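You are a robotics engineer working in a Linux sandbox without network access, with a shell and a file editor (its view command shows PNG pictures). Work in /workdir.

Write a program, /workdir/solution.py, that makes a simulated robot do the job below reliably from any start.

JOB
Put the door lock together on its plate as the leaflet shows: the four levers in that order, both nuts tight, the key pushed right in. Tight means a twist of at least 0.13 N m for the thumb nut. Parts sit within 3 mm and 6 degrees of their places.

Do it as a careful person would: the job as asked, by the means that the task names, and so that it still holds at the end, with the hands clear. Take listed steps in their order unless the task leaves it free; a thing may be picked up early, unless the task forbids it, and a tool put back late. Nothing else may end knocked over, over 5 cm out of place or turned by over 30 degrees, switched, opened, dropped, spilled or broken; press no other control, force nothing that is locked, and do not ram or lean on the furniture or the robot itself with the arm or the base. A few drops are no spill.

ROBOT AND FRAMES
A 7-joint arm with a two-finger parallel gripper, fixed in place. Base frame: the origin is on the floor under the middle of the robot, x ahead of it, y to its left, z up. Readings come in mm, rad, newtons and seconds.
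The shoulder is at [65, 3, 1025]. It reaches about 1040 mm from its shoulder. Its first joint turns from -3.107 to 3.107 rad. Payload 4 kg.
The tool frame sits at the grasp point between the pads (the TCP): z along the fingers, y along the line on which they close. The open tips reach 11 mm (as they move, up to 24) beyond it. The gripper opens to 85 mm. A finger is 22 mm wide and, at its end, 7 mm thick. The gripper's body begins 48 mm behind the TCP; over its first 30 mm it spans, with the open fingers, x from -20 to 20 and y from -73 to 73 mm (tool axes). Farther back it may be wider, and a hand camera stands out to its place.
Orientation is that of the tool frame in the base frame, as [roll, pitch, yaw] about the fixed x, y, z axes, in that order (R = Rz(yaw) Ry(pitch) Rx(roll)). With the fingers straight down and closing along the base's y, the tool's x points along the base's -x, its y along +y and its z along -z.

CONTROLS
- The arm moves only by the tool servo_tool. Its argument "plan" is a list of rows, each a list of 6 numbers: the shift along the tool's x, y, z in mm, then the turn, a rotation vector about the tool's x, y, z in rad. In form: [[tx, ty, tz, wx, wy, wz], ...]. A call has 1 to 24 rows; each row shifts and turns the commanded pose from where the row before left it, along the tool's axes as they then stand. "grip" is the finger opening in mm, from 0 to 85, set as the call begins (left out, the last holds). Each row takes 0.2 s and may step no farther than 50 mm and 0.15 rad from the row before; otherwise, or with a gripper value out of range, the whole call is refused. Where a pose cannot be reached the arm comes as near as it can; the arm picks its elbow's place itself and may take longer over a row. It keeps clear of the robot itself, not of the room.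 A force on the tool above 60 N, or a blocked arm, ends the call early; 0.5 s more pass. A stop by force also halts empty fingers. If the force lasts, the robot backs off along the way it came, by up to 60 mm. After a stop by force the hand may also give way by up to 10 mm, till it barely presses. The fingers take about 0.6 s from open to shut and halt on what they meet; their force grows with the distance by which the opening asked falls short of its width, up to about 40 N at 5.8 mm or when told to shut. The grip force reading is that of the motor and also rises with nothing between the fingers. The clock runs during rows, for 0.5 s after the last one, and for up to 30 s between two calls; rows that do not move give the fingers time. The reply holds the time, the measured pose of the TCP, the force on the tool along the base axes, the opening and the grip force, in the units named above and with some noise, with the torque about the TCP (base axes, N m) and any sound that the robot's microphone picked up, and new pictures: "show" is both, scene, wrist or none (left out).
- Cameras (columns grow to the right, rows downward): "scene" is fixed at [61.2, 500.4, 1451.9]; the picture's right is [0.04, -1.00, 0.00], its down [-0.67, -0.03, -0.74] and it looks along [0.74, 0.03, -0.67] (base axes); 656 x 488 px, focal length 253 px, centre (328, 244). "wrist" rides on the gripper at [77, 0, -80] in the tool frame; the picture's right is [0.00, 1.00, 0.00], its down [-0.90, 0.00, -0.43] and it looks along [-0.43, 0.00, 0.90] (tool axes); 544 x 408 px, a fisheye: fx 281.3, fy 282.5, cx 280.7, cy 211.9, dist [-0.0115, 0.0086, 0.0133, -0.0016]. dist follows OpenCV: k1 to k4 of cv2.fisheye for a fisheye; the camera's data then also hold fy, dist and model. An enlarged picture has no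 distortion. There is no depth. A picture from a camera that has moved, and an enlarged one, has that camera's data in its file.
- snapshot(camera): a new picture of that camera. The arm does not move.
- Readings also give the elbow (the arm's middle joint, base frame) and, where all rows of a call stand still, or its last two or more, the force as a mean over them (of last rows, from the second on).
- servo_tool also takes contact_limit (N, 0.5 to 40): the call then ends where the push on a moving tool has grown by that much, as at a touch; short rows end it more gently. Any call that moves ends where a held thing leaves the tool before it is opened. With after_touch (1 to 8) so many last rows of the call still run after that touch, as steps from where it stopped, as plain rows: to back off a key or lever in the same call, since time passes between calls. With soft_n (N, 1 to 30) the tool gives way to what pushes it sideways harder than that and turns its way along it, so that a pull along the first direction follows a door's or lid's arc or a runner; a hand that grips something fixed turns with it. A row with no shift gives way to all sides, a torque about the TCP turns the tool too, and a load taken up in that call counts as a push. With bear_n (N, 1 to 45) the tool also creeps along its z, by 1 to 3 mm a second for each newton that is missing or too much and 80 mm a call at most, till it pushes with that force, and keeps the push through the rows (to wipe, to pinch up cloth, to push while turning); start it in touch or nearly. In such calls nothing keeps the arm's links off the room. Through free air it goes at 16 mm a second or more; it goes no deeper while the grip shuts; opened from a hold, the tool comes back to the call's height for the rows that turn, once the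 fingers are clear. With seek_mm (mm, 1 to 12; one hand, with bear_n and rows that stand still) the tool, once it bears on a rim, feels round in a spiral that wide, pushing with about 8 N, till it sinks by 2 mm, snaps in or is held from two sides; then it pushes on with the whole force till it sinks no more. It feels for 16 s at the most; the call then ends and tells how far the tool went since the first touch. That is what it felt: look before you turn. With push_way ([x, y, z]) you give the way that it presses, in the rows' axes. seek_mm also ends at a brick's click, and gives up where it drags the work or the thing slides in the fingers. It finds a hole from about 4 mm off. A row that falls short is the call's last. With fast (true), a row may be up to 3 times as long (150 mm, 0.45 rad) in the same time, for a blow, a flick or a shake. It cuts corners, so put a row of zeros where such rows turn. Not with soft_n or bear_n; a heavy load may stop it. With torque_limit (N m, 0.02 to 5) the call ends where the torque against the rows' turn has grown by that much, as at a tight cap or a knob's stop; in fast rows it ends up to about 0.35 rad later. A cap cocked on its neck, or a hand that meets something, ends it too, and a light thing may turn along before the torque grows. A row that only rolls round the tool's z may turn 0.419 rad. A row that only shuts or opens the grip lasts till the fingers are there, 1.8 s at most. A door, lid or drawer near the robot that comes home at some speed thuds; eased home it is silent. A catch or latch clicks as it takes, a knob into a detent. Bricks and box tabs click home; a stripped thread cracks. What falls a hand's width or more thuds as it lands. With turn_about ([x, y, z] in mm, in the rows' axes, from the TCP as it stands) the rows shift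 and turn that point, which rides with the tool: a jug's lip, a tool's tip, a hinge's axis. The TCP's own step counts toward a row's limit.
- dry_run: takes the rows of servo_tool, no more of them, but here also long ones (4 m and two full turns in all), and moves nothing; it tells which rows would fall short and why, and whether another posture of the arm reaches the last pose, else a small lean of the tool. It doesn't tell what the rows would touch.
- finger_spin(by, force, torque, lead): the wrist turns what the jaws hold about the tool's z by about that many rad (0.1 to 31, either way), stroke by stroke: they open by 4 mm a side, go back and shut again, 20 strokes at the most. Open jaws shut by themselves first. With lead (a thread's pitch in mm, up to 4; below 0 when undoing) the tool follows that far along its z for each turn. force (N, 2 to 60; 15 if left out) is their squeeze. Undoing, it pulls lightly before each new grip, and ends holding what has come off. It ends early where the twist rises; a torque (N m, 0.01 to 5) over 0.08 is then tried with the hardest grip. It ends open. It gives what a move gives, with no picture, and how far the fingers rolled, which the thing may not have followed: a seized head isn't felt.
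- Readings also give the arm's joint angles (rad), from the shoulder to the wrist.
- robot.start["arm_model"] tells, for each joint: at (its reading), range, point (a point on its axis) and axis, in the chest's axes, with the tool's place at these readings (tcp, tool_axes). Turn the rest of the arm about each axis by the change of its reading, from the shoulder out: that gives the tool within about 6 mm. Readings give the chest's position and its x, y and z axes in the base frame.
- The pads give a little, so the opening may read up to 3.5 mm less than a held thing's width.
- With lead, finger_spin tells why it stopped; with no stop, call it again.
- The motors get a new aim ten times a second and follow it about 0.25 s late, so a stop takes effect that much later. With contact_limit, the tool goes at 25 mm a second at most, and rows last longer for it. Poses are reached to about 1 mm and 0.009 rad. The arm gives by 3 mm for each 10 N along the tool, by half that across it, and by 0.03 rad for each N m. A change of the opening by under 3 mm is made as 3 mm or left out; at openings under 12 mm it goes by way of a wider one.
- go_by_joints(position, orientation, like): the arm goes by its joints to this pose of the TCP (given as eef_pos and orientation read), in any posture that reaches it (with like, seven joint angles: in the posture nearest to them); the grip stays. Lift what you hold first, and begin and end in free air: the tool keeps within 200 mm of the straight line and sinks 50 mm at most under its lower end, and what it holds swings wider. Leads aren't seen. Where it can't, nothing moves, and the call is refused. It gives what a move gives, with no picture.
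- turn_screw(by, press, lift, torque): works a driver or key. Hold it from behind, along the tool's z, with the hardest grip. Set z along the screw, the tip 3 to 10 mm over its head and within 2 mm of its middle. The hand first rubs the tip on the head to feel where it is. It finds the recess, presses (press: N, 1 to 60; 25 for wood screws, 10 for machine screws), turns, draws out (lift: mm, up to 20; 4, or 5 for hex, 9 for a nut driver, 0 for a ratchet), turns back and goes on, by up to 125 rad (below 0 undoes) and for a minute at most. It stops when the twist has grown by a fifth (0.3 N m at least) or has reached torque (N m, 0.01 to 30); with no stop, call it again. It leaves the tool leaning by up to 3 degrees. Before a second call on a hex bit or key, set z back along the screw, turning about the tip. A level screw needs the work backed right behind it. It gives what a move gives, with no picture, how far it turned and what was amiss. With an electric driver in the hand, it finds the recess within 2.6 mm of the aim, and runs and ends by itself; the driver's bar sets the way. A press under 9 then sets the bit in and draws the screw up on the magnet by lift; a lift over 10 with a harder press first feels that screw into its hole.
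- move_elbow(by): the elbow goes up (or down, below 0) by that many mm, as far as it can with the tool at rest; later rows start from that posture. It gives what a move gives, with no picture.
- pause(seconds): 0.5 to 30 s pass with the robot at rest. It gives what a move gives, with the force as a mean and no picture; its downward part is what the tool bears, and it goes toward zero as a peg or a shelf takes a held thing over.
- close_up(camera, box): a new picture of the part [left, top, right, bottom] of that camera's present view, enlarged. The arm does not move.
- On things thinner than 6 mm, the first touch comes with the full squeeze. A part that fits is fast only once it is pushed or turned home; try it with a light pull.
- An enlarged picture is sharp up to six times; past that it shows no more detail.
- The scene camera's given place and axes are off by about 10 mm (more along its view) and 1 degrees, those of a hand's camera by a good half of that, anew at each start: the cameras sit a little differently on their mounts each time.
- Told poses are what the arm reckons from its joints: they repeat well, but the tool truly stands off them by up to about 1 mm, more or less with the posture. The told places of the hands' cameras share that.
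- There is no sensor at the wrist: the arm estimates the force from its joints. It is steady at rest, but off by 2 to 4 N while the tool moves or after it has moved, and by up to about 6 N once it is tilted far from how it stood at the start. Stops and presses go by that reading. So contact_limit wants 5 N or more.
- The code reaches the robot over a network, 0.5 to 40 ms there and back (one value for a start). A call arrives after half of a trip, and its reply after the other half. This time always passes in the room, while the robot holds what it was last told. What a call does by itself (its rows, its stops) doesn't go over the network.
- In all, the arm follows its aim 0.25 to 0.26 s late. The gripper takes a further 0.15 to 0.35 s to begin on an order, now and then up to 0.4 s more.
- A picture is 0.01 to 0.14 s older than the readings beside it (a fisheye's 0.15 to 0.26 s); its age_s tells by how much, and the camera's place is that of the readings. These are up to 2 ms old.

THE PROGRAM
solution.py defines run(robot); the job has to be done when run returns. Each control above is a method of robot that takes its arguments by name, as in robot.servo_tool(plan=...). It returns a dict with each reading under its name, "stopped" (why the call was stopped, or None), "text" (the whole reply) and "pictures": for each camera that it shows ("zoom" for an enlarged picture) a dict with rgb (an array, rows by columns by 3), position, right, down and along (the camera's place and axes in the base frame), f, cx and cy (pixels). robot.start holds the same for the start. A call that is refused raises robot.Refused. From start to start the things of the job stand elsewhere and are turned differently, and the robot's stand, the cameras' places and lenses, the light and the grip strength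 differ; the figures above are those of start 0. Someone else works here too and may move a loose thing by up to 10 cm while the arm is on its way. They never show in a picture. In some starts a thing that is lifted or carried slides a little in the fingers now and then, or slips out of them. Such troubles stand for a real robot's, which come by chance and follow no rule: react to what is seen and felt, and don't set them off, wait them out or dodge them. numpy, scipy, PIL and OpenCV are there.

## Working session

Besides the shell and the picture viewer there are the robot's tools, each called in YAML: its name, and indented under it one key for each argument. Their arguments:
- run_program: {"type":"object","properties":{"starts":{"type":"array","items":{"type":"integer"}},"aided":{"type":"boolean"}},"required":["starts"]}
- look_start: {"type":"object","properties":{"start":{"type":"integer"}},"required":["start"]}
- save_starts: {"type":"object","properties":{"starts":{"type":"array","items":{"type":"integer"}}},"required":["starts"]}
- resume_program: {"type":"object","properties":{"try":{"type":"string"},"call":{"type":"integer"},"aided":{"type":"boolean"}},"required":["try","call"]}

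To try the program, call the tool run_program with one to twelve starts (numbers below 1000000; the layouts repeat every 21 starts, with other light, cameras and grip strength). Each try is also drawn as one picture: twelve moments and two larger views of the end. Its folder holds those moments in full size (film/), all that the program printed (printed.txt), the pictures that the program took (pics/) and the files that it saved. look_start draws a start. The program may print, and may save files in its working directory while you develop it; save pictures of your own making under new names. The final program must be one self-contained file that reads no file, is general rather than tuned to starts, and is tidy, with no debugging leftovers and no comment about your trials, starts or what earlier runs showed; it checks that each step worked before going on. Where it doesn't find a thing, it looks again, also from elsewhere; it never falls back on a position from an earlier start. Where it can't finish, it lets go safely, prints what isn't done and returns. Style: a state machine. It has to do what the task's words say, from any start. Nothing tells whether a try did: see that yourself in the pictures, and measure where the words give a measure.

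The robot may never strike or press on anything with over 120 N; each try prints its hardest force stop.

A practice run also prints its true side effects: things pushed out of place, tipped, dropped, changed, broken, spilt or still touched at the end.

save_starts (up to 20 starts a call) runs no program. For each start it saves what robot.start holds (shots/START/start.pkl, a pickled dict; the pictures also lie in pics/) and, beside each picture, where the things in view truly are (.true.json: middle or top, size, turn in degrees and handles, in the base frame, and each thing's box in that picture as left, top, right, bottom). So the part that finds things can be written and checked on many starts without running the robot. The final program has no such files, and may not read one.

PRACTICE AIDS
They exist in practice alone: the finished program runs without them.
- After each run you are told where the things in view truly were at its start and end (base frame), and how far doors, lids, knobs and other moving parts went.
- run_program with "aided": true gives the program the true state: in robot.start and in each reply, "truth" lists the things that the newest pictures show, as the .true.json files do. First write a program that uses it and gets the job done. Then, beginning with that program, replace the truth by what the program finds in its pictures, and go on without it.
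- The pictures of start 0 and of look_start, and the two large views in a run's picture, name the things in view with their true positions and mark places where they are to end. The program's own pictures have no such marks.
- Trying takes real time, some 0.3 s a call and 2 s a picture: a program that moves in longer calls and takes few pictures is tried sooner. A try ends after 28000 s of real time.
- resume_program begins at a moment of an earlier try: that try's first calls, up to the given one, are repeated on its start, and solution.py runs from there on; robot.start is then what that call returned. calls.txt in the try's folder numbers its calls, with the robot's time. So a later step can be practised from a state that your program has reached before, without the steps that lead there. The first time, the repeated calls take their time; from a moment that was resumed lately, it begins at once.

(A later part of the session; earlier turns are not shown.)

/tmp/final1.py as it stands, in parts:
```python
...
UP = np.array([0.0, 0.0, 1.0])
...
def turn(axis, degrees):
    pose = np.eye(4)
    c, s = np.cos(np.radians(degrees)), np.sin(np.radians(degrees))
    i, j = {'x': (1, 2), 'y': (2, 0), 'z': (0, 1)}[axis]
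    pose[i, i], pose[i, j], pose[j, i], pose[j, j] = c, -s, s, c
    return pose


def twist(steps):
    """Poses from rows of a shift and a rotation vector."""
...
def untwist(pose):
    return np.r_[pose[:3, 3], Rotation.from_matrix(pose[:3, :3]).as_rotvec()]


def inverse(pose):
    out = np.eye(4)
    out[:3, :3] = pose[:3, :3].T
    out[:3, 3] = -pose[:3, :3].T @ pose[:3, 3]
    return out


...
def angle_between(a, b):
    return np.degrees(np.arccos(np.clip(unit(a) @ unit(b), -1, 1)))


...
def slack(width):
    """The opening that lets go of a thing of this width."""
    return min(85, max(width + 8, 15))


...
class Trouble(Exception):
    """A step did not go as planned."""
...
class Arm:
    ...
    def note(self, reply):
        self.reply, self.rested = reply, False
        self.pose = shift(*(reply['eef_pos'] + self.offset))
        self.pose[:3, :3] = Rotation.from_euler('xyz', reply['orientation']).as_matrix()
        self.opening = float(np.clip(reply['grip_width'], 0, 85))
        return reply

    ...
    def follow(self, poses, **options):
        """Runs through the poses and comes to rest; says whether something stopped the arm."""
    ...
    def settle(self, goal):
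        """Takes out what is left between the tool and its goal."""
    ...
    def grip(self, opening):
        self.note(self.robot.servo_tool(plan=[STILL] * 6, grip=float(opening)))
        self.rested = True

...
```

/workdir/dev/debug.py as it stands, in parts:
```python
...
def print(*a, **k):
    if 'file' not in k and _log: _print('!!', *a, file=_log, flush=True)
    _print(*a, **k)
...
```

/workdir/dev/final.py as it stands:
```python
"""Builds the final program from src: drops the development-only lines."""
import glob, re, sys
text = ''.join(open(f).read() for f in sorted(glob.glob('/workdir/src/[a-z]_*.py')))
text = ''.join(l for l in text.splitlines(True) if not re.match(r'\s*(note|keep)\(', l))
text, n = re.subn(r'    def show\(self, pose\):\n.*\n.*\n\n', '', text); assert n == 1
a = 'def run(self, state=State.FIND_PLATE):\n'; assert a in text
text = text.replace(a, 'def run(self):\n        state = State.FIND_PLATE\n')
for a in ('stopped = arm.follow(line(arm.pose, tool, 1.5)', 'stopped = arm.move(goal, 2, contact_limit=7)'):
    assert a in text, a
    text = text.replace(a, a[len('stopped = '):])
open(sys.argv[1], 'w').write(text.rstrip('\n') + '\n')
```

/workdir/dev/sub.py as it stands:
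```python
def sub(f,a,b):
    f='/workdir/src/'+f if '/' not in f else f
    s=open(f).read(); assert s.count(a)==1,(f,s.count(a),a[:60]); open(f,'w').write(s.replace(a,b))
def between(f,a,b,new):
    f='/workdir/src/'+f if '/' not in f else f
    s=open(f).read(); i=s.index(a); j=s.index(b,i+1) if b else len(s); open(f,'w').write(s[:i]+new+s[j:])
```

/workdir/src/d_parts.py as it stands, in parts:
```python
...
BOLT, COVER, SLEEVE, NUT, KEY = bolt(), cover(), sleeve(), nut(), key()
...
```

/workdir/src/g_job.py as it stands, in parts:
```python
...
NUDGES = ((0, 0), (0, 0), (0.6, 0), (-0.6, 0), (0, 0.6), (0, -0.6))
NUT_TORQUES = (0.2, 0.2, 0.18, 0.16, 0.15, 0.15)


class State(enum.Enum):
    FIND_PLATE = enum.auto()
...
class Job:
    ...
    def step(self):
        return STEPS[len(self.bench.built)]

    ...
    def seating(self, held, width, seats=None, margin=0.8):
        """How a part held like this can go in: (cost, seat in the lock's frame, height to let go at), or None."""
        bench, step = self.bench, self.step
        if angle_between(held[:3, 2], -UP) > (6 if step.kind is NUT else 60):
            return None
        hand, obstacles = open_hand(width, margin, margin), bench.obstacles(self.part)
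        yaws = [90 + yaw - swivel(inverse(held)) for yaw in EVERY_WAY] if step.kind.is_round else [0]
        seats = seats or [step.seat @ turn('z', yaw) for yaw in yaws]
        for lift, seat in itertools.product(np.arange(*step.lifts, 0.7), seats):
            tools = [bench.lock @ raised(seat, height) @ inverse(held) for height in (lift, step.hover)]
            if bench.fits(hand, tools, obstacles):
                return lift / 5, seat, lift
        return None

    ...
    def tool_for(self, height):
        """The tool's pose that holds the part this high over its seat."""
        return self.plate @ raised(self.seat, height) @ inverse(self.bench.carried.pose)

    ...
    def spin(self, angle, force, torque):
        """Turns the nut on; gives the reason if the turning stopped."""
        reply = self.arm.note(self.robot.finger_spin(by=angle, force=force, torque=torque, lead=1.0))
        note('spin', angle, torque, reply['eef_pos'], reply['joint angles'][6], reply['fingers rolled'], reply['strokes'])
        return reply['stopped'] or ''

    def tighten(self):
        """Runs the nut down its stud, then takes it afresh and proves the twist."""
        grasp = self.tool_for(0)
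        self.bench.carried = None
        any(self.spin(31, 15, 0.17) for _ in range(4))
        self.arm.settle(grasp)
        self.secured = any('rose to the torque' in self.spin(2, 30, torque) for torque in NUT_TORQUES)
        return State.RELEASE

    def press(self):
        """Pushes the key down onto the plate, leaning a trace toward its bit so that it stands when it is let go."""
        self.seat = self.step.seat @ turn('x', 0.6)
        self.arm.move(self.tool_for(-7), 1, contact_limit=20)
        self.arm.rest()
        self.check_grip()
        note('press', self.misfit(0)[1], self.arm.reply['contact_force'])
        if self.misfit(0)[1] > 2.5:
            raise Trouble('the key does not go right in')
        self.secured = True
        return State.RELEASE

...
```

```bash
cd /workdir && python3 - <<'EOF'
exec(open('/workdir/dev/sub.py').read())
sub('g_job.py', "NUT_TORQUES = (0.2, 0.2, 0.18, 0.16, 0.15, 0.15)\n",
"""NUT_TORQUES = (0.2, 0.2, 0.18, 0.16, 0.15, 0.15)
FIRM_GRIP = 37
SLOW_STROKE = np.linspace(0, 68, 234)
""")
sub('g_job.py', """        if angle_between(held[:3, 2], -UP) > (6 if step.kind is NUT else 60):
            return None
""", """        tilt = angle_between(held[:3, 2], -UP)
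        if tilt > 60 or step.kind is NUT and (tilt > 6 or np.hypot(*held[:2, 3]) > 4.5):
            return None
""")
between('g_job.py', "    def tighten(self):", "    def press(self):", '''    def wring(self, grasp):
        """Lets the hardest grip slip slowly round the nut, which draws it further on; the weaker, the more strokes."""
        arm, stud = self.arm, self.plate @ self.seat
        angles = SLOW_STROKE - SLOW_STROKE[-1] * (arm.reply['joint angles'][6] < 0)
        stroke = [stud @ turn('z', -angle) @ inverse(stud) @ grasp for angle in angles]
        arm.grip(0)
        note('wring', arm.reply['grip_force'], arm.opening, arm.reply['joint angles'][6])
        for _ in np.arange(max(arm.reply['grip_force'], FIRM_GRIP / 2), FIRM_GRIP, 3):
            arm.grip(slack(self.width))
            arm.settle(stroke[0])
            arm.grip(0)
            if arm.follow(stroke):
                raise Trouble('the arm was stopped')
            note('wrung', untwist(inverse(stroke[-1]) @ arm.pose), arm.reply['contact_force'], arm.reply['joint angles'][6])
        arm.grip(slack(self.width))
        arm.settle(grasp)

    def tighten(self):
        """Runs the nut down its stud, takes it afresh to draw it tight, and proves the twist."""
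        grasp = self.tool_for(0)
        self.bench.carried = None
        is_down = any(self.spin(31, 15, 0.17) for _ in range(4))
        self.arm.settle(grasp)
        self.wring(grasp)
        self.secured = any('rose to the torque' in self.spin(2, 30, torque) for torque in NUT_TORQUES)
        return State.RELEASE

''')
EOF
grep -h "spin" runs/05[3-8]*/log.txt | head -40; grep -h "stopped: finger" runs/05[3-8]*/log.txt | sort | uniq -c
```

```text
spin 31 0.17 [460.7, 438.4, 819.9] -2.86 15.71 6
spin 31 0.17 [460.7, 438.8, 817.6] -2.85 15.71 6
  stopped: finger_spin the twist at the wrist rose to the torque asked for
spin 31 0.17 [460.6, 438.8, 816.3] -2.13 5.72 4
spin 2 0.2 [460.5, 439.2, 814.5] -1.84 2.01 2
  stopped: finger_spin the twist at the wrist rose to the torque asked for
spin 2 0.2 [460.9, 439.0, 814.3] -2.23 0.37 2
spin 31 0.17 [523.8, 376.8, 817.5] -2.88 15.88 6
spin 31 0.17 [523.1, 376.3, 816.0] -2.86 15.71 6
  stopped: finger_spin the twist at the wrist rose to the torque asked for
spin 31 0.17 [523.4, 376.1, 814.4] -1.99 5.74 4
  stopped: finger_spin the twist at the wrist rose to the torque asked for
spin 2 0.2 [521.9, 375.1, 813.3] -0.04 0.02 2
spin 31 0.17 [425.2, 403.1, 819.2] -2.94 15.88 6
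spin 31 0.17 [425.7, 403.1, 818.4] -2.93 15.71 6
  stopped: finger_spin the twist at the wrist rose to the torque asked for
spin 31 0.17 [425.7, 403.2, 818.4] -1.66 5.72 4
spin 2 0.2 [425.9, 402.9, 814.3] -1.85 2.01 3
  stopped: finger_spin the twist at the wrist rose to the torque asked for
spin 2 0.2 [425.9, 402.6, 814.2] -2.26 0.38 2
spin 31 0.17 [488.8, 341.1, 819.2] -2.94 16.06 6
spin 31 0.17 [487.6, 340.6, 816.6] -2.92 15.71 6
  stopped: finger_spin the twist at the wrist rose to the torque asked for
spin 31 0.17 [488.0, 340.8, 816.2] -1.47 5.29 4
spin 2 0.2 [488.0, 340.1, 814.9] -1.63 2.01 2
  stopped: finger_spin the twist at the wrist rose to the torque asked for
spin 2 0.2 [488.2, 340.5, 814.9] -2.79 1.08 3
spin 31 0.17 [460.7, 438.0, 815.6] -2.85 15.71 6
spin 31 0.17 [460.7, 438.1, 812.0] -2.83 15.71 6
  stopped: finger_spin the twist at the wrist rose to the torque asked for
spin 31 0.17 [461.0, 437.6, 812.0] -1.98 5.22 4
  stopped: finger_spin the twist at the wrist rose to the torque asked for
spin 2 0.2 [460.4, 438.6, 812.3] -1.48 1.47 3
spin 31 0.17 [522.6, 375.7, 817.0] -2.87 15.88 6
spin 31 0.17 [523.2, 376.4, 815.6] -2.85 15.71 6
  stopped: finger_spin the twist at the wrist rose to the torque asked for
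spin 31 0.17 [522.7, 376.8, 814.1] -1.61 5.36 4
  stopped: finger_spin the twist at the wrist rose to the torque asked for
spin 2 0.2 [522.4, 375.5, 813.8] -0.34 0.37 2
spin 31 0.17 [461.2, 508.9, 819.1] -2.71 15.36 6
    188   stopped: finger_spin the twist at the wrist rose to the torque asked for
```

```bash
cd /workdir && python3 - <<'EOF'
exec(open('/workdir/dev/sub.py').read())
between('g_job.py', "    def wring(self, grasp):", "    def press(self):", '''    def wring(self, grasp):
        """Lets the hardest grip slip slowly round the nut, which draws it further on; a weak grip gets more strokes."""
        arm, stud = self.arm, inverse(grasp) @ self.plate @ self.seat
        stroke = [stud @ turn('z', -angle) @ inverse(stud) for angle in SLOW_STROKE]
        begin = grasp @ inverse(stroke[-1]) if arm.reply['joint angles'][6] < 0 else grasp
        arm.grip(0)
        note('wring', arm.reply['grip_force'], arm.opening, arm.reply['joint angles'][6])
        for _ in np.arange(max(arm.reply['grip_force'], FIRM_GRIP / 2), FIRM_GRIP, 3):
            arm.grip(slack(self.width))
            arm.settle(begin)
            arm.grip(0)
            if arm.follow([arm.pose @ move for move in stroke]):
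                raise Trouble('the arm was stopped')
            note('wrung', untwist(inverse(begin @ stroke[-1]) @ arm.pose), arm.reply['contact_force'], arm.reply['joint angles'][6])
        arm.grip(slack(self.width))
        arm.settle(grasp)

    def tighten(self):
        """Runs the nut down its stud, takes it afresh to draw it tight, and proves the twist."""
        grasp = self.tool_for(0)
        self.bench.carried = None
        any(self.spin(31, 15, 0.17) for _ in range(4))
        self.arm.settle(grasp)
        self.wring(grasp)
        self.secured = any('rose to the torque' in self.spin(2, 30, torque) for torque in NUT_TORQUES)
        return State.RELEASE

''')
EOF
python3 - <<'EOF'
import glob,re,numpy as np
tot=[]
for f in sorted(glob.glob('/workdir/runs/0[45]*/log.txt')):
    cur=None
    for l in open(f):
        if l.startswith('== TIGHTEN'):
            cur=[0,0,f]; tot.append(cur)
        m=re.match(r'spin (\S+) (\S+) \[.*\] (\S+) (\S+) (\S+)',l)
        if m and cur is not None:
            cur[0 if m[1]=='31' else 1]+=float(m[4])
print(len(tot)); print(sorted(round(t[0],1) for t in tot))
print([(round(t[0],1),round(t[1],1),t[2].split('/')[-2]) for t in tot if t[0]<34])
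EOF
cd /workdir; python3 dev/final.py solution.py && python3 dev/lint.py solution.py; diff solution.py final_v1.py
```

```text
148
[36.5, 36.5, 36.6, 36.7, 36.7, 36.8, 36.8, 36.8, 36.8, 36.8, 36.9, 36.9, 36.9, 36.9, 36.9, 36.9, 36.9, 36.9, 36.9, 36.9, 36.9, 36.9, 36.9, 36.9, 37.0, 37.0, 37.0, 37.0, 37.0, 37.0, 37.0, 37.0, 37.0, 37.0, 37.0, 37.0, 37.0, 37.0, 37.0, 37.0, 37.0, 37.0, 37.0, 37.0, 37.0, 37.0, 37.0, 37.0, 37.0, 37.0, 37.0, 37.1, 37.1, 37.1, 37.1, 37.1, 37.1, 37.1, 37.1, 37.1, 37.1, 37.1, 37.1, 37.1, 37.1, 37.1, 37.1, 37.1, 37.1, 37.1, 37.2, 37.2, 37.2, 37.2, 37.2, 37.2, 37.2, 37.2, 37.2, 37.2, 37.2, 37.2, 37.2, 37.2, 37.2, 37.2, 37.2, 37.2, 37.2, 37.2, 37.2, 37.2, 37.2, 37.2, 37.2, 37.2, 37.2, 37.2, 37.2, 37.2, 37.2, 37.2, 37.2, 37.2, 37.2, 37.2, 37.2, 37.2, 37.3, 37.3, 37.3, 37.3, 37.3, 37.3, 37.3, 37.3, 37.3, 37.3, 37.3, 37.3, 37.3, 37.3, 37.3, 37.3, 37.3, 37.4, 37.4, 37.4, 37.4, 37.4, 37.4, 37.4, 37.4, 37.4, 37.4, 37.4, 37.4, 37.4, 37.4, 37.5, 37.5, 37.5, 37.5, 37.6, 37.6, 38.1, 39.5, 40.9]
[]
undefined []
unused defs ['find_plate', 'calibrate', 'survey', 'hunt', 'pick', 'align', 'insert', 'tighten', 'press', 'release', 'check', 'recover', 'finish']
unused globals []
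unused imports []
unused attrs set()
shadows in raised {'height'}
shadows in line {'step'}
shadows in plate_shape {'stud'}
unused in bolt_shape {'y'}
shadows in cover_shape {'stud'}
shadows in key_shape {'side'}
shadows in fit_edges {'step'}
shadows in plate_candidates {'height'}
shadows in locate {'kind'}
shadows in pinches {'height'}
shadows in rim {'side'}
shadows in edges {'side'}
shadows in candidates {'kind'}
shadows in squeezed {'side'}
shadows in __init__ {'kind'}
shadows in move {'step'}
shadows in unwind {'side', 'height'}
shadows in close_up {'side'}
shadows in route {'height', 'step'}
shadows in travel {'step'}
shadows in scan {'kind'}
shadows in search {'kind'}
shadows in ground {'height'}
shadows in wanted {'step', 'kind'}
shadows in things {'kind'}
shadows in missing {'kind'}
shadows in coloured {'kind'}
shadows in examine {'kind'}
shadows in measure {'kind'}
shadows in confirm {'kind'}
shadows in grounded {'kind'}
shadows in find_plate {'height'}
shadows in calibrate {'side'}
shadows in hunt {'kind'}
shadows in locate {'kind'}
shadows in seating {'height', 'step'}
shadows in sequel {'kind'}
shadows in pressing {'side'}
shadows in slides {'kind'}
shadows in pick {'height'}
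shadows in free_spots {'kind'}
shadows in choose_spot {'kind'}
shadows in tool_for {'height'}
shadows in misfit {'height'}
shadows in insert {'step'}
shadows in wring {'stud'}
shadows in is_done {'kind'}
shadows in next_step {'step'}
shadows in recover {'height'}
shadows in finish {'step'}
1365,1366d1364
< FIRM_GRIP = 37
< SLOW_STROKE = np.linspace(0, 68, 234)
1542,1543c1540
<         tilt = angle_between(held[:3, 2], -UP)
<         if tilt > 60 or step.kind is NUT and (tilt > 6 or np.hypot(*held[:2, 3]) > 4.5):
---
>         if angle_between(held[:3, 2], -UP) > (6 if step.kind is NUT else 60):
1836,1850d1832
<     def wring(self, grasp):
<         """Lets the hardest grip slip slowly round the nut, which draws it further on; a weak grip gets more strokes."""
<         arm, stud = self.arm, inverse(grasp) @ self.plate @ self.seat
<         stroke = [stud @ turn('z', -angle) @ inverse(stud) for angle in SLOW_STROKE]
<         begin = grasp @ inverse(stroke[-1]) if arm.reply['joint angles'][6] < 0 else grasp
<         arm.grip(0)
<         for _ in np.arange(max(arm.reply['grip_force'], FIRM_GRIP / 2), FIRM_GRIP, 3):
<             arm.grip(slack(self.width))
<             arm.settle(begin)
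<             arm.grip(0)
<             if arm.follow([arm.pose @ move for move in stroke]):
<                 raise Trouble('the arm was stopped')
<         arm.grip(slack(self.width))
<         arm.settle(grasp)
< 
1852c1834
<         """Runs the nut down its stud, takes it afresh to draw it tight, and proves the twist."""
---
>         """Runs the nut down its stud, then takes it afresh and proves the twist."""
1857d1838
<         self.wring(grasp)
```

run_program:
  starts: [111]

```text
start 111: the program ran to its end; ended at 2434 s after 775 calls; force stops 0; side effects: none; picture: runs/070_start111/film.png
truly, at the start (base frame, mm): lock bolt middle [275.0, 429.0, 753.0], turned -29.0 degrees; brass lever middle [224.0, 628.0, 749.0], turned -44.0 degrees; blued lever middle [133.0, 481.0, 743.0], turned -76.0 degrees; copper lever middle [295.0, 688.0, 747.0], turned -45.0 degrees; black lever middle [197.0, 579.0, 749.0], turned -42.0 degrees; spacer sleeve middle [374.0, 381.0, 751.0], turned 136.0 degrees; spacer sleeve middle [324.0, 597.0, 751.0], turned 66.0 degrees; lock cover middle [506.0, 442.0, 752.0], turned -61.0 degrees; door key middle [486.0, 239.0, 775.0], turned -45.0 degrees; thumb nut middle [365.0, 338.0, 748.0], turned 9.0 degrees; thumb nut middle [390.0, 281.0, 748.0], turned 46.0 degrees; knurled nut middle [-64.0, 622.0, 749.0], turned 135.0 degrees; knurled nut middle [-25.0, 661.0, 749.0], turned 135.0 degrees; knurled nut middle [-106.0, 665.0, 749.0], turned 135.0 degrees; brass cap middle [18.0, 704.0, 746.0], turned 135.0 degrees; knurled nut middle [-67.0, 704.0, 749.0], turned 135.0 degrees
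truly, at the end (base frame, mm): lock bolt middle [379.0, 487.0, 769.0], turned -45.0 degrees; lock cover middle [361.0, 488.0, 776.0], turned -46.0 degrees; door key middle [351.0, 477.0, 797.0], turned -45.0 degrees; thumb nut middle [320.0, 509.0, 796.0], turned 114.0 degrees; thumb nut middle [382.0, 447.0, 796.0], turned 153.0 degrees; leaflet middle [503.0, 616.0, 995.0], turned -45.0 degrees; green drawer middle [592.0, 179.0, 784.0], turned -45.0 degrees
check: the key does not sit right
The lock is assembled.
```

```bash
cd /workdir; ls runs/060_start111 | head -20; ls runs | tail -2; cat runs/070_start111/printed.txt; grep -c servo runs/070_start111/calls.txt; grep finger_spin runs/070_start111/calls.txt
```

```text
calls.txt
film
film.png
pics
printed.txt
solution.py
069_start90
070_start111
check: the key does not sit right
The lock is assembled.
508
448 895.3 s finger_spin
449 966.0 s finger_spin
450 1036.6 s finger_spin
451 1101.2 s finger_spin
553 1525.8 s finger_spin
554 1549.3 s finger_spin
600 1699.0 s finger_spin
601 1769.4 s finger_spin
602 1817.0 s finger_spin
711 2254.1 s finger_spin
712 2271.7 s finger_spin
713 2304.8 s finger_spin
```

```bash
cd /workdir && cp solution.py final_v2.py
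```

```text
(no output)
```

run_program:
  starts: [112,113,114,115,116,117,118,119,120,121,122,123]

```text
start 112: the program ran to its end; ended at 1325 s after 522 calls; force stops 0; side effects: none; picture: runs/071_start112/film.png
truly, at the start (base frame, mm): lock bolt middle [603.0, 419.0, 746.0], turned 35.0 degrees; brass lever middle [340.0, 650.0, 749.0], turned -37.0 degrees; blued lever middle [252.0, 558.0, 749.0], turned -31.0 degrees; copper lever middle [400.0, 721.0, 747.0], turned -32.0 degrees; black lever middle [281.0, 618.0, 749.0], turned -41.0 degrees; spacer sleeve middle [714.0, 384.0, 751.0], turned -94.0 degrees; spacer sleeve middle [371.0, 428.0, 753.0], turned -138.0 degrees; lock cover middle [565.0, 203.0, 752.0], turned -21.0 degrees; door key middle [592.0, 274.0, 775.0], turned -45.0 degrees; thumb nut middle [469.0, 283.0, 748.0], turned -35.0 degrees; thumb nut middle [437.0, 318.0, 748.0], turned 158.0 degrees
truly, at the end (base frame, mm): lock bolt middle [485.0, 522.0, 769.0], turned -45.0 degrees; blued lever middle [469.0, 536.0, 771.0], turned -45.0 degrees; lock cover middle [467.0, 524.0, 776.0], turned -45.0 degrees; door key middle [455.0, 514.0, 797.0], turned -45.0 degrees; thumb nut middle [488.0, 482.0, 796.0], turned 71.0 degrees; thumb nut middle [426.0, 544.0, 796.0], turned -96.0 degrees
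The lock is assembled.

start 113: the program ran to its end; ended at 1512 s after 604 calls; force stops 0; side effects: none; picture: runs/071_start113/film.png
truly, at the start (base frame, mm): lock bolt middle [516.0, 293.0, 754.0], turned -99.0 degrees; brass lever middle [462.0, 539.0, 749.0], turned -47.0 degrees; blued lever middle [356.0, 420.0, 746.0], turned -23.0 degrees; copper lever middle [518.0, 587.0, 749.0], turned -59.0 degrees; black lever middle [393.0, 517.0, 749.0], turned -46.0 degrees; spacer sleeve middle [569.0, 529.0, 751.0], turned -144.0 degrees; spacer sleeve middle [737.0, 229.0, 751.0], turned 22.0 degrees; lock cover middle [707.0, 343.0, 752.0], turned 37.0 degrees; door key middle [698.0, 168.0, 775.0], turned -45.0 degrees; thumb nut middle [597.0, 200.0, 748.0], turned -26.0 degrees; thumb nut middle [662.0, 113.0, 748.0], turned 35.0 degrees; green drawer middle [804.0, 108.0, 784.0], turned -45.0 degrees
truly, at the end (base frame, mm): lock bolt middle [591.0, 416.0, 769.0], turned -45.0 degrees; lock cover middle [573.0, 417.0, 776.0], turned -45.0 degrees; door key middle [563.0, 407.0, 796.0], turned -45.0 degrees; thumb nut middle [532.0, 438.0, 796.0], turned 81.0 degrees; thumb nut middle [594.0, 376.0, 796.0], turned 141.0 degrees
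The lock is assembled.

start 114: the program ran to its end; ended at 2302 s after 768 calls; force stops 0; side effects: none; picture: runs/071_start114/film.png
truly, at the start (base frame, mm): lock bolt middle [260.0, 529.0, 746.0], turned -4.0 degrees; brass lever middle [301.0, 680.0, 749.0], turned -39.0 degrees; blued lever middle [207.0, 616.0, 749.0], turned -49.0 degrees; copper lever middle [367.0, 743.0, 749.0], turned -59.0 degrees; black lever middle [264.0, 646.0, 749.0], turned -45.0 degrees; spacer sleeve middle [484.0, 629.0, 751.0], turned -120.0 degrees; spacer sleeve middle [660.0, 370.0, 751.0], turned -134.0 degrees; lock cover middle [592.0, 427.0, 752.0], turned -103.0 degrees; door key middle [557.0, 309.0, 775.0], turned -45.0 degrees; thumb nut middle [442.0, 378.0, 748.0], turned -27.0 degrees; thumb nut middle [462.0, 312.0, 748.0], turned -95.0 degrees; knurled nut middle [7.0, 693.0, 749.0], turned 135.0 degrees; knurled nut middle [46.0, 732.0, 749.0], turned 135.0 degrees
truly, at the end (base frame, mm): lock bolt middle [450.0, 558.0, 769.0], turned -45.0 degrees; blued lever middle [434.0, 570.0, 771.0], turned -45.0 degrees; lock cover middle [431.0, 559.0, 776.0], turned -46.0 degrees; door key middle [421.0, 549.0, 796.0], turned -45.0 degrees; thumb nut middle [390.0, 580.0, 796.0], turned 79.0 degrees; thumb nut middle [453.0, 518.0, 796.0], turned 12.0 degrees
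The lock is assembled.

start 115: the program ran to its end; ended at 2002 s after 770 calls; force stops 0; side effects: none; picture: runs/071_start115/film.png
truly, at the start (base frame, mm): lock bolt middle [468.0, 256.0, 746.0], turned 47.0 degrees; brass lever middle [377.0, 548.0, 749.0], turned -45.0 degrees; blued lever middle [258.0, 434.0, 746.0], turned -75.0 degrees; copper lever middle [417.0, 615.0, 749.0], turned -36.0 degrees; black lever middle [355.0, 498.0, 749.0], turned -46.0 degrees; spacer sleeve middle [520.0, 515.0, 751.0], turned -131.0 degrees; spacer sleeve middle [530.0, 236.0, 751.0], turned 123.0 degrees; lock cover middle [686.0, 293.0, 752.0], turned 73.0 degrees; door key middle [628.0, 168.0, 775.0], turned -45.0 degrees; thumb nut middle [591.0, 326.0, 748.0], turned -131.0 degrees; thumb nut middle [609.0, 88.0, 748.0], turned 140.0 degrees; green drawer middle [733.0, 108.0, 784.0], turned -45.0 degrees; teal drawer middle [811.0, 186.0, 784.0], turned -45.0 degrees; leaflet middle [638.0, 553.0, 995.0], turned -45.0 degrees; blue drawer middle [832.0, 9.0, 784.0], turned -45.0 degrees
truly, at the end (base frame, mm): lock bolt middle [520.0, 416.0, 769.0], turned -46.0 degrees; blued lever middle [504.0, 429.0, 771.0], turned -45.0 degrees; lock cover middle [502.0, 418.0, 776.0], turned -46.0 degrees; door key middle [491.0, 407.0, 796.0], turned -45.0 degrees; thumb nut middle [461.0, 438.0, 796.0], turned -26.0 degrees; thumb nut middle [523.0, 376.0, 796.0], turned -143.0 degrees
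the bolt seems to have moved
locate: the bolt is no longer in its place
check: the copper lever does not sit right
check: the copper lever does not sit right
locate: the key is not to be seen
the key seems to have moved
The lock is assembled.

start 116: the program ran to its end; ended at 1763 s after 655 calls; force stops 0; side effects: none; picture: runs/071_start116/film.png
truly, at the start (base frame, mm): lock bolt middle [360.0, 367.0, 752.0], turned 152.0 degrees; brass lever middle [388.0, 556.0, 749.0], turned -45.0 degrees; blued lever middle [291.0, 462.0, 749.0], turned -45.0 degrees; copper lever middle [465.0, 582.0, 748.0], turned -41.0 degrees; black lever middle [348.0, 494.0, 749.0], turned -40.0 degrees; spacer sleeve middle [462.0, 366.0, 751.0], turned 136.0 degrees; spacer sleeve middle [543.0, 235.0, 751.0], turned 46.0 degrees; lock cover middle [647.0, 385.0, 752.0], turned 112.0 degrees; door key middle [628.0, 168.0, 775.0], turned -45.0 degrees; thumb nut middle [485.0, 262.0, 748.0], turned 41.0 degrees; thumb nut middle [603.0, 320.0, 748.0], turned -155.0 degrees; leaflet middle [638.0, 553.0, 995.0], turned -45.0 degrees
truly, at the end (base frame, mm): lock bolt middle [521.0, 416.0, 769.0], turned -45.0 degrees; blued lever middle [505.0, 429.0, 771.0], turned -45.0 degrees; lock cover middle [502.0, 417.0, 776.0], turned -46.0 degrees; door key middle [491.0, 408.0, 797.0], turned -45.0 degrees; thumb nut middle [461.0, 438.0, 796.0], turned 144.0 degrees; thumb nut middle [523.0, 376.0, 796.0], turned -51.0 degrees
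locate: the key is not to be seen
The lock is assembled.

start 117: the program ran to its end; ended at 2037 s after 729 calls; force stops 0; side effects: none; picture: runs/071_start117/film.png
truly, at the start (base frame, mm): lock bolt middle [274.0, 416.0, 746.0], turned -31.0 degrees; brass lever middle [376.0, 545.0, 749.0], turned -41.0 degrees; blued lever middle [294.0, 462.0, 749.0], turned -48.0 degrees; copper lever middle [442.0, 611.0, 748.0], turned -51.0 degrees; black lever middle [329.0, 506.0, 749.0], turned -47.0 degrees; spacer sleeve middle [790.0, 282.0, 751.0], turned -172.0 degrees; spacer sleeve middle [482.0, 327.0, 751.0], turned -52.0 degrees; lock cover middle [630.0, 309.0, 752.0], turned 48.0 degrees; door key middle [628.0, 168.0, 775.0], turned -45.0 degrees; thumb nut middle [484.0, 238.0, 748.0], turned -180.0 degrees; thumb nut middle [519.0, 188.0, 748.0], turned -126.0 degrees; leaflet middle [633.0, 559.0, 995.0], turned -45.0 degrees
truly, at the end (base frame, mm): lock bolt middle [520.0, 416.0, 769.0], turned -45.0 degrees; blued lever middle [505.0, 429.0, 771.0], turned -45.0 degrees; lock cover middle [502.0, 417.0, 776.0], turned -46.0 degrees; door key middle [492.0, 408.0, 796.0], turned -46.0 degrees; thumb nut middle [461.0, 438.0, 796.0], turned -75.0 degrees; thumb nut middle [523.0, 376.0, 796.0], turned -23.0 degrees
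insert: the key does not go in
insert: the key does not go in
The lock is assembled.

start 118: the program ran to its end; ended at 2565 s after 869 calls; force stops 0; side effects: none; picture: runs/071_start118/film.png
truly, at the start (base frame, mm): lock bolt middle [248.0, 332.0, 746.0], turned 122.0 degrees; brass lever middle [344.0, 520.0, 749.0], turned -48.0 degrees; blued lever middle [287.0, 394.0, 747.0], turned -40.0 degrees; copper lever middle [435.0, 552.0, 747.0], turned -38.0 degrees; black lever middle [294.0, 466.0, 749.0], turned -45.0 degrees; spacer sleeve middle [535.0, 174.0, 751.0], turned -46.0 degrees; spacer sleeve middle [378.0, 358.0, 751.0], turned 89.0 degrees; lock cover middle [630.0, 277.0, 752.0], turned 10.0 degrees; door key middle [592.0, 133.0, 775.0], turned -45.0 degrees; thumb nut middle [460.0, 243.0, 748.0], turned 9.0 degrees; thumb nut middle [452.0, 135.0, 748.0], turned 173.0 degrees; knurled nut middle [42.0, 516.0, 749.0], turned 135.0 degrees; knurled nut middle [81.0, 555.0, 749.0], turned 135.0 degrees; brass cap middle [124.0, 598.0, 746.0], turned 135.0 degrees; knurled nut middle [0.0, 559.0, 749.0], turned 135.0 degrees; knurled nut middle [39.0, 598.0, 749.0], turned 135.0 degrees
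truly, at the end (base frame, mm): lock bolt middle [486.0, 381.0, 769.0], turned -45.0 degrees; lock cover middle [467.0, 381.0, 776.0], turned -46.0 degrees; door key middle [457.0, 372.0, 796.0], turned -45.0 degrees; thumb nut middle [426.0, 403.0, 796.0], turned 114.0 degrees; thumb nut middle [488.0, 341.0, 796.0], turned -84.0 degrees; leaflet middle [602.0, 517.0, 995.0], turned -45.0 degrees
insert: the left sleeve does not go in
check: the key does not sit right
The lock is assembled.

start 119: the program ran to its end; ended at 1445 s after 583 calls; force stops 0; side effects: none; picture: runs/071_start119/film.png
truly, at the start (base frame, mm): lock bolt middle [427.0, 355.0, 754.0], turned -13.0 degrees; brass lever middle [420.0, 561.0, 749.0], turned -45.0 degrees; blued lever middle [340.0, 442.0, 747.0], turned -52.0 degrees; copper lever middle [498.0, 601.0, 747.0], turned -35.0 degrees; black lever middle [360.0, 554.0, 749.0], turned -50.0 degrees; spacer sleeve middle [582.0, 230.0, 751.0], turned 87.0 degrees; spacer sleeve middle [514.0, 265.0, 751.0], turned 27.0 degrees; lock cover middle [670.0, 383.0, 752.0], turned -114.0 degrees; door key middle [663.0, 203.0, 775.0], turned -45.0 degrees; thumb nut middle [625.0, 271.0, 748.0], turned -168.0 degrees; thumb nut middle [612.0, 134.0, 748.0], turned -24.0 degrees; leaflet middle [673.0, 588.0, 995.0], turned -45.0 degrees
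truly, at the end (base frame, mm): lock bolt middle [555.0, 452.0, 769.0], turned -45.0 degrees; blued lever middle [540.0, 464.0, 771.0], turned -45.0 degrees; lock cover middle [538.0, 453.0, 776.0], turned -45.0 degrees; door key middle [528.0, 442.0, 796.0], turned -44.0 degrees; thumb nut middle [496.0, 474.0, 796.0], turned -61.0 degrees; thumb nut middle [559.0, 412.0, 796.0], turned 83.0 degrees
The lock is assembled.

start 120: the program ran to its end; ended at 1591 s after 610 calls; force stops 0; side effects: none; picture: runs/071_start120/film.png
truly, at the start (base frame, mm): lock bolt middle [676.0, 152.0, 746.0], turned 17.0 degrees; brass lever middle [704.0, 221.0, 749.0], turned -90.0 degrees; blued lever middle [573.0, 180.0, 748.0], turned -88.0 degrees; copper lever middle [773.0, 176.0, 747.0], turned -78.0 degrees; black lever middle [653.0, 239.0, 749.0], turned -93.0 degrees; spacer sleeve middle [786.0, -201.0, 751.0], turned 74.0 degrees; spacer sleeve middle [801.0, 2.0, 751.0], turned 103.0 degrees; lock cover middle [548.0, -6.0, 753.0], turned 166.0 degrees; door key middle [613.0, -225.0, 775.0], turned -90.0 degrees; thumb nut middle [655.0, -118.0, 748.0], turned -158.0 degrees; thumb nut middle [518.0, -159.0, 748.0], turned 97.0 degrees
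truly, at the end (base frame, mm): lock bolt middle [713.0, 27.0, 769.0], turned -90.0 degrees; blued lever middle [710.0, 46.0, 771.0], turned -89.0 degrees; lock cover middle [700.0, 41.0, 776.0], turned -90.0 degrees; door key middle [684.0, 40.0, 796.0], turned -90.0 degrees; thumb nut middle [686.0, 84.0, 796.0], turned -53.0 degrees; thumb nut middle [686.0, -4.0, 796.0], turned -155.0 degrees
The lock is assembled.

start 121: the program ran to its end; ended at 1638 s after 632 calls; force stops 0; side effects: none; picture: runs/071_start121/film.png
truly, at the start (base frame, mm): lock bolt middle [430.0, 301.0, 754.0], turned -164.0 degrees; brass lever middle [361.0, 534.0, 749.0], turned -43.0 degrees; blued lever middle [289.0, 431.0, 749.0], turned -46.0 degrees; copper lever middle [429.0, 575.0, 749.0], turned -46.0 degrees; black lever middle [338.0, 480.0, 749.0], turned -46.0 degrees; spacer sleeve middle [552.0, 184.0, 751.0], turned -177.0 degrees; spacer sleeve middle [534.0, 515.0, 751.0], turned -102.0 degrees; lock cover middle [640.0, 329.0, 752.0], turned 45.0 degrees; door key middle [628.0, 168.0, 775.0], turned -45.0 degrees; thumb nut middle [497.0, 254.0, 748.0], turned -173.0 degrees; thumb nut middle [463.0, 204.0, 748.0], turned -68.0 degrees; leaflet middle [638.0, 553.0, 995.0], turned -45.0 degrees
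truly, at the end (base frame, mm): lock bolt middle [520.0, 417.0, 769.0], turned -45.0 degrees; lock cover middle [501.0, 417.0, 776.0], turned -46.0 degrees; door key middle [492.0, 407.0, 796.0], turned -45.0 degrees; thumb nut middle [461.0, 438.0, 796.0], turned -66.0 degrees; thumb nut middle [523.0, 376.0, 796.0], turned 37.0 degrees
check: the key does not sit right
The lock is assembled.

start 122: the program ran to its end; ended at 1512 s after 601 calls; force stops 0; side effects: none; picture: runs/071_start122/film.png
truly, at the start (base frame, mm): lock bolt middle [337.0, 319.0, 753.0], turned 155.0 degrees; brass lever middle [354.0, 522.0, 749.0], turned -42.0 degrees; blued lever middle [240.0, 403.0, 747.0], turned -37.0 degrees; copper lever middle [380.0, 571.0, 749.0], turned -45.0 degrees; black lever middle [309.0, 473.0, 749.0], turned -44.0 degrees; spacer sleeve middle [319.0, 259.0, 751.0], turned -146.0 degrees; spacer sleeve middle [534.0, 274.0, 751.0], turned -137.0 degrees; lock cover middle [680.0, 264.0, 752.0], turned -55.0 degrees; door key middle [592.0, 133.0, 775.0], turned -45.0 degrees; thumb nut middle [398.0, 185.0, 748.0], turned -92.0 degrees; thumb nut middle [465.0, 177.0, 748.0], turned -48.0 degrees; knurled nut middle [42.0, 516.0, 749.0], turned 135.0 degrees; knurled nut middle [81.0, 555.0, 749.0], turned 135.0 degrees; brass cap middle [124.0, 598.0, 746.0], turned 135.0 degrees; knurled nut middle [0.0, 559.0, 749.0], turned 135.0 degrees; knurled nut middle [39.0, 598.0, 749.0], turned 135.0 degrees
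truly, at the end (base frame, mm): lock bolt middle [485.0, 381.0, 769.0], turned -45.0 degrees; blued lever middle [469.0, 393.0, 771.0], turned -44.0 degrees; lock cover middle [467.0, 382.0, 776.0], turned -45.0 degrees; door key middle [457.0, 372.0, 796.0], turned -44.0 degrees; thumb nut middle [426.0, 403.0, 796.0], turned 6.0 degrees; thumb nut middle [488.0, 341.0, 796.0], turned 65.0 degrees; leaflet middle [602.0, 517.0, 995.0], turned -45.0 degrees
The lock is assembled.

start 123: the program ran to its end; ended at 2082 s after 732 calls; force stops 0; side effects: none; picture: runs/071_start123/film.png
truly, at the start (base frame, mm): lock bolt middle [215.0, 377.0, 746.0], turned 114.0 degrees; brass lever middle [342.0, 512.0, 749.0], turned -45.0 degrees; blued lever middle [256.0, 426.0, 749.0], turned -45.0 degrees; copper lever middle [405.0, 570.0, 748.0], turned -50.0 degrees; black lever middle [298.0, 465.0, 749.0], turned -51.0 degrees; spacer sleeve middle [496.0, 249.0, 751.0], turned -99.0 degrees; spacer sleeve middle [500.0, 177.0, 751.0], turned 96.0 degrees; lock cover middle [688.0, 216.0, 752.0], turned 52.0 degrees; door key middle [592.0, 133.0, 775.0], turned -45.0 degrees; thumb nut middle [437.0, 206.0, 748.0], turned 23.0 degrees; thumb nut middle [504.0, 108.0, 748.0], turned 124.0 degrees; leaflet middle [599.0, 519.0, 995.0], turned -45.0 degrees
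truly, at the end (base frame, mm): lock bolt middle [486.0, 381.0, 769.0], turned -45.0 degrees; blued lever middle [469.0, 394.0, 771.0], turned -44.0 degrees; lock cover middle [467.0, 381.0, 776.0], turned -46.0 degrees; door key middle [457.0, 371.0, 796.0], turned -45.0 degrees; thumb nut middle [426.0, 403.0, 796.0], turned 124.0 degrees; thumb nut middle [488.0, 341.0, 796.0], turned -134.0 degrees; leaflet middle [599.0, 519.0, 995.0], turned -45.0 degrees
the nut seems to have moved
locate: the nut is no longer in its place
The lock is assembled.
```

```bash
cd /workdir && python3 dev/stack.py 071 && python3 - <<'EOF'
import glob,re
for d in sorted(glob.glob('runs/071_*')):
    calls=[l.split() for l in open(d+'/calls.txt')]
    calls=[(int(c[0]),float(c[1]),c[3]) for c in calls if len(c)>3 and c[0].isdigit()]
    groups=[];prev=None
    for i,(n,t,k) in enumerate(calls):
        if k=='finger_spin':
            if prev is None or prev!=i-1: groups.append([n,calls[i-1][1],[]])
            groups[-1][2].append(round(t-calls[i-1][1])); prev=i
    out=[]
    for a,b in zip(groups[::2],groups[1::2]):
        out.append(f"run-down {a[2]} (call {a[0]+len(a[2])-1}) wring {round(b[1]-a[1]-sum(a[2]))}s proof {b[2]}")
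    print(d[-3:],' | '.join(out))
EOF
```

```text
112 run-down [61, 70, 47] (call 422) wring 24s proof [13] | run-down [61, 70, 48] (call 470) wring 19s proof [11]
113 run-down [62, 71, 47] (call 489) wring 24s proof [11] | run-down [62, 70, 39] (call 544) wring 24s proof [12]
114 run-down [60, 71, 56] (call 493) wring 341s proof [10, 24, 14] | run-down [61, 70, 39] (call 622) wring 353s proof [9, 24, 25]
115 run-down [61, 71, 39] (call 570) wring 152s proof [12] | run-down [62, 70, 47] (call 651) wring 155s proof [15]
116 run-down [62, 71, 38] (call 470) wring 156s proof [12] | run-down [61, 71, 39] (call 552) wring 158s proof [12]
117 run-down [62, 71, 40] (call 463) wring 288s proof [12] | run-down [61, 71, 39] (call 574) wring 298s proof [10, 13]
118 run-down [62, 70, 47] (call 506) wring 422s proof [9, 17, 24, 23] | run-down [62, 71, 38] (call 664) wring 420s proof [14]
119 run-down [61, 71, 39] (call 466) wring 23s proof [11] | run-down [61, 70, 47] (call 518) wring 23s proof [13]
120 run-down [61, 71, 39] (call 496) wring 10s proof [13] | run-down [61, 72, 39] (call 543) wring 25s proof [18, 13]
121 run-down [62, 71, 39] (call 439) wring 93s proof [8, 12] | run-down [62, 70, 38] (call 515) wring 88s proof [15]
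122 run-down [62, 70, 38] (call 481) wring 24s proof [12] | run-down [62, 70, 38] (call 531) wring 24s proof [12]
123 run-down [61, 70, 38] (call 489) wring 281s proof [13] | run-down [62, 70, 38] (call 599) wring 292s proof [18, 16, 22]
```

View /workdir/dev/t1.png

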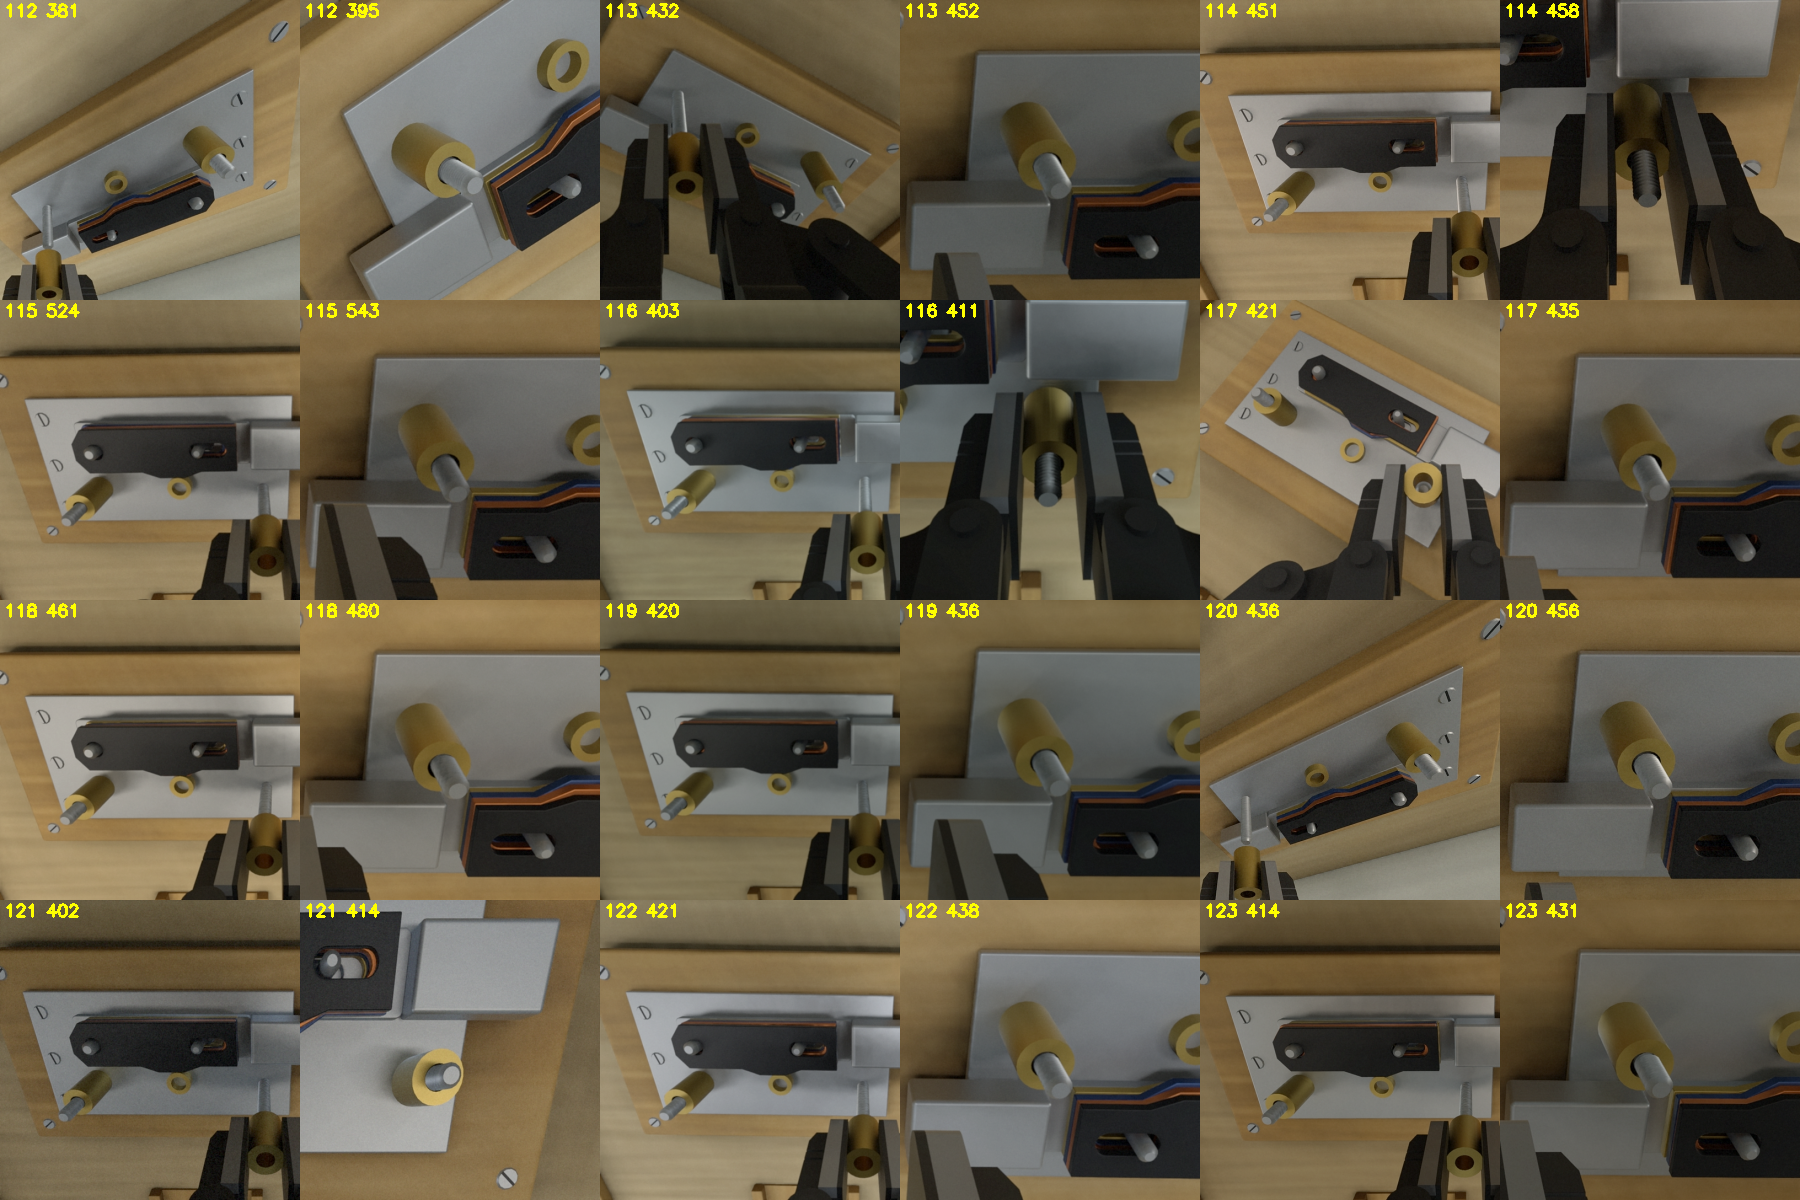

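```bash
cd /workdir && cat > solution.py <<'EOF'
import numpy as np
Z = [0] * 6
def run(robot):
    def nut():
        r = robot.servo_tool(plan=[Z], show='wrist')
        return [(t['yaw'], t['centre']) for t in r.get('truth', []) if 'thumb' in t['name'] and np.linalg.norm(np.array(t['centre'][:2]) - r['eef_pos'][:2]) < 15]
    print('after run-down', nut())
    robot.servo_tool(plan=[Z] * 6, grip=28)
    robot.servo_tool(plan=[[0, 0, 0, 0, 0, -0.1]] * 6 + [Z] * 3)
    print('grip', robot.servo_tool(plan=[Z] * 7, grip=0)['grip_force'])
    robot.servo_tool(plan=[[0, 0, 0, 0, 0, 0.1]] * 6 + [Z] * 3)
    print('slips at', nut())
    robot.servo_tool(plan=[Z] * 6, grip=28)
EOF
```

```text
(no output)
```

resume_program:
  try: "071_start118"
  call: 664
  aided: true

```text
start 118: the program ran to its end; ended at 1919 s after 7 calls; force stops 0; side effects: none; picture: runs/072_start118/film.png
truly, at the start (base frame, mm): lock bolt middle [248.0, 332.0, 746.0], turned 122.0 degrees; brass lever middle [344.0, 520.0, 749.0], turned -48.0 degrees; blued lever middle [287.0, 394.0, 747.0], turned -40.0 degrees; copper lever middle [435.0, 552.0, 747.0], turned -38.0 degrees; black lever middle [294.0, 466.0, 749.0], turned -45.0 degrees; spacer sleeve middle [535.0, 174.0, 751.0], turned -46.0 degrees; spacer sleeve middle [378.0, 358.0, 751.0], turned 89.0 degrees; lock cover middle [630.0, 277.0, 752.0], turned 10.0 degrees; door key middle [592.0, 133.0, 775.0], turned -45.0 degrees; thumb nut middle [460.0, 243.0, 748.0], turned 9.0 degrees; thumb nut middle [452.0, 135.0, 748.0], turned 173.0 degrees; knurled nut middle [42.0, 516.0, 749.0], turned 135.0 degrees; knurled nut middle [81.0, 555.0, 749.0], turned 135.0 degrees; brass cap middle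 [124.0, 598.0, 746.0], turned 135.0 degrees; knurled nut middle [0.0, 559.0, 749.0], turned 135.0 degrees; knurled nut middle [39.0, 598.0, 749.0], turned 135.0 degrees
truly, at the end (base frame, mm): lock bolt middle [486.0, 381.0, 769.0], turned -45.0 degrees; lock cover middle [467.0, 381.0, 776.0], turned -46.0 degrees; thumb nut middle [426.0, 403.0, 796.0], turned 114.0 degrees; thumb nut middle [488.0, 341.0, 796.0], turned -76.0 degrees; leaflet middle [602.0, 517.0, 995.0], turned -45.0 degrees; green drawer middle [698.0, 73.0, 784.0], turned -45.0 degrees; teal drawer middle [776.0, 151.0, 784.0], turned -45.0 degrees
after run-down [(-76.0, [488.0, 341.0, 796.0])]
grip 21.1
slips at [(-76.0, [488.0, 341.0, 796.0])]
```

resume_program:
  try: "071_start114"
  call: 622
  aided: true

```text
start 114: the program ran to its end; ended at 1783 s after 7 calls; force stops 0; side effects: none; picture: runs/073_start114/film.png
truly, at the start (base frame, mm): lock bolt middle [260.0, 529.0, 746.0], turned -4.0 degrees; brass lever middle [301.0, 680.0, 749.0], turned -39.0 degrees; blued lever middle [207.0, 616.0, 749.0], turned -49.0 degrees; copper lever middle [367.0, 743.0, 749.0], turned -59.0 degrees; black lever middle [264.0, 646.0, 749.0], turned -45.0 degrees; spacer sleeve middle [484.0, 629.0, 751.0], turned -120.0 degrees; spacer sleeve middle [660.0, 370.0, 751.0], turned -134.0 degrees; lock cover middle [592.0, 427.0, 752.0], turned -103.0 degrees; door key middle [557.0, 309.0, 775.0], turned -45.0 degrees; thumb nut middle [442.0, 378.0, 748.0], turned -27.0 degrees; thumb nut middle [462.0, 312.0, 748.0], turned -95.0 degrees; knurled nut middle [7.0, 693.0, 749.0], turned 135.0 degrees; knurled nut middle [46.0, 732.0, 749.0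], turned 135.0 degrees
truly, at the end (base frame, mm): lock bolt middle [450.0, 558.0, 769.0], turned -45.0 degrees; lock cover middle [431.0, 559.0, 776.0], turned -46.0 degrees; door key middle [557.0, 309.0, 775.0], turned -45.0 degrees; thumb nut middle [390.0, 580.0, 796.0], turned 79.0 degrees; thumb nut middle [453.0, 518.0, 796.0], turned 18.0 degrees; leaflet middle [567.0, 694.0, 995.0], turned -45.0 degrees; green drawer middle [663.0, 250.0, 784.0], turned -45.0 degrees; teal drawer middle [740.0, 327.0, 784.0], turned -45.0 degrees; brass cap middle [88.0, 774.0, 746.0], turned 135.0 degrees
after run-down [(18.0, [453.0, 518.0, 796.0])]
grip 23.7
slips at [(18.0, [453.0, 518.0, 796.0])]
```

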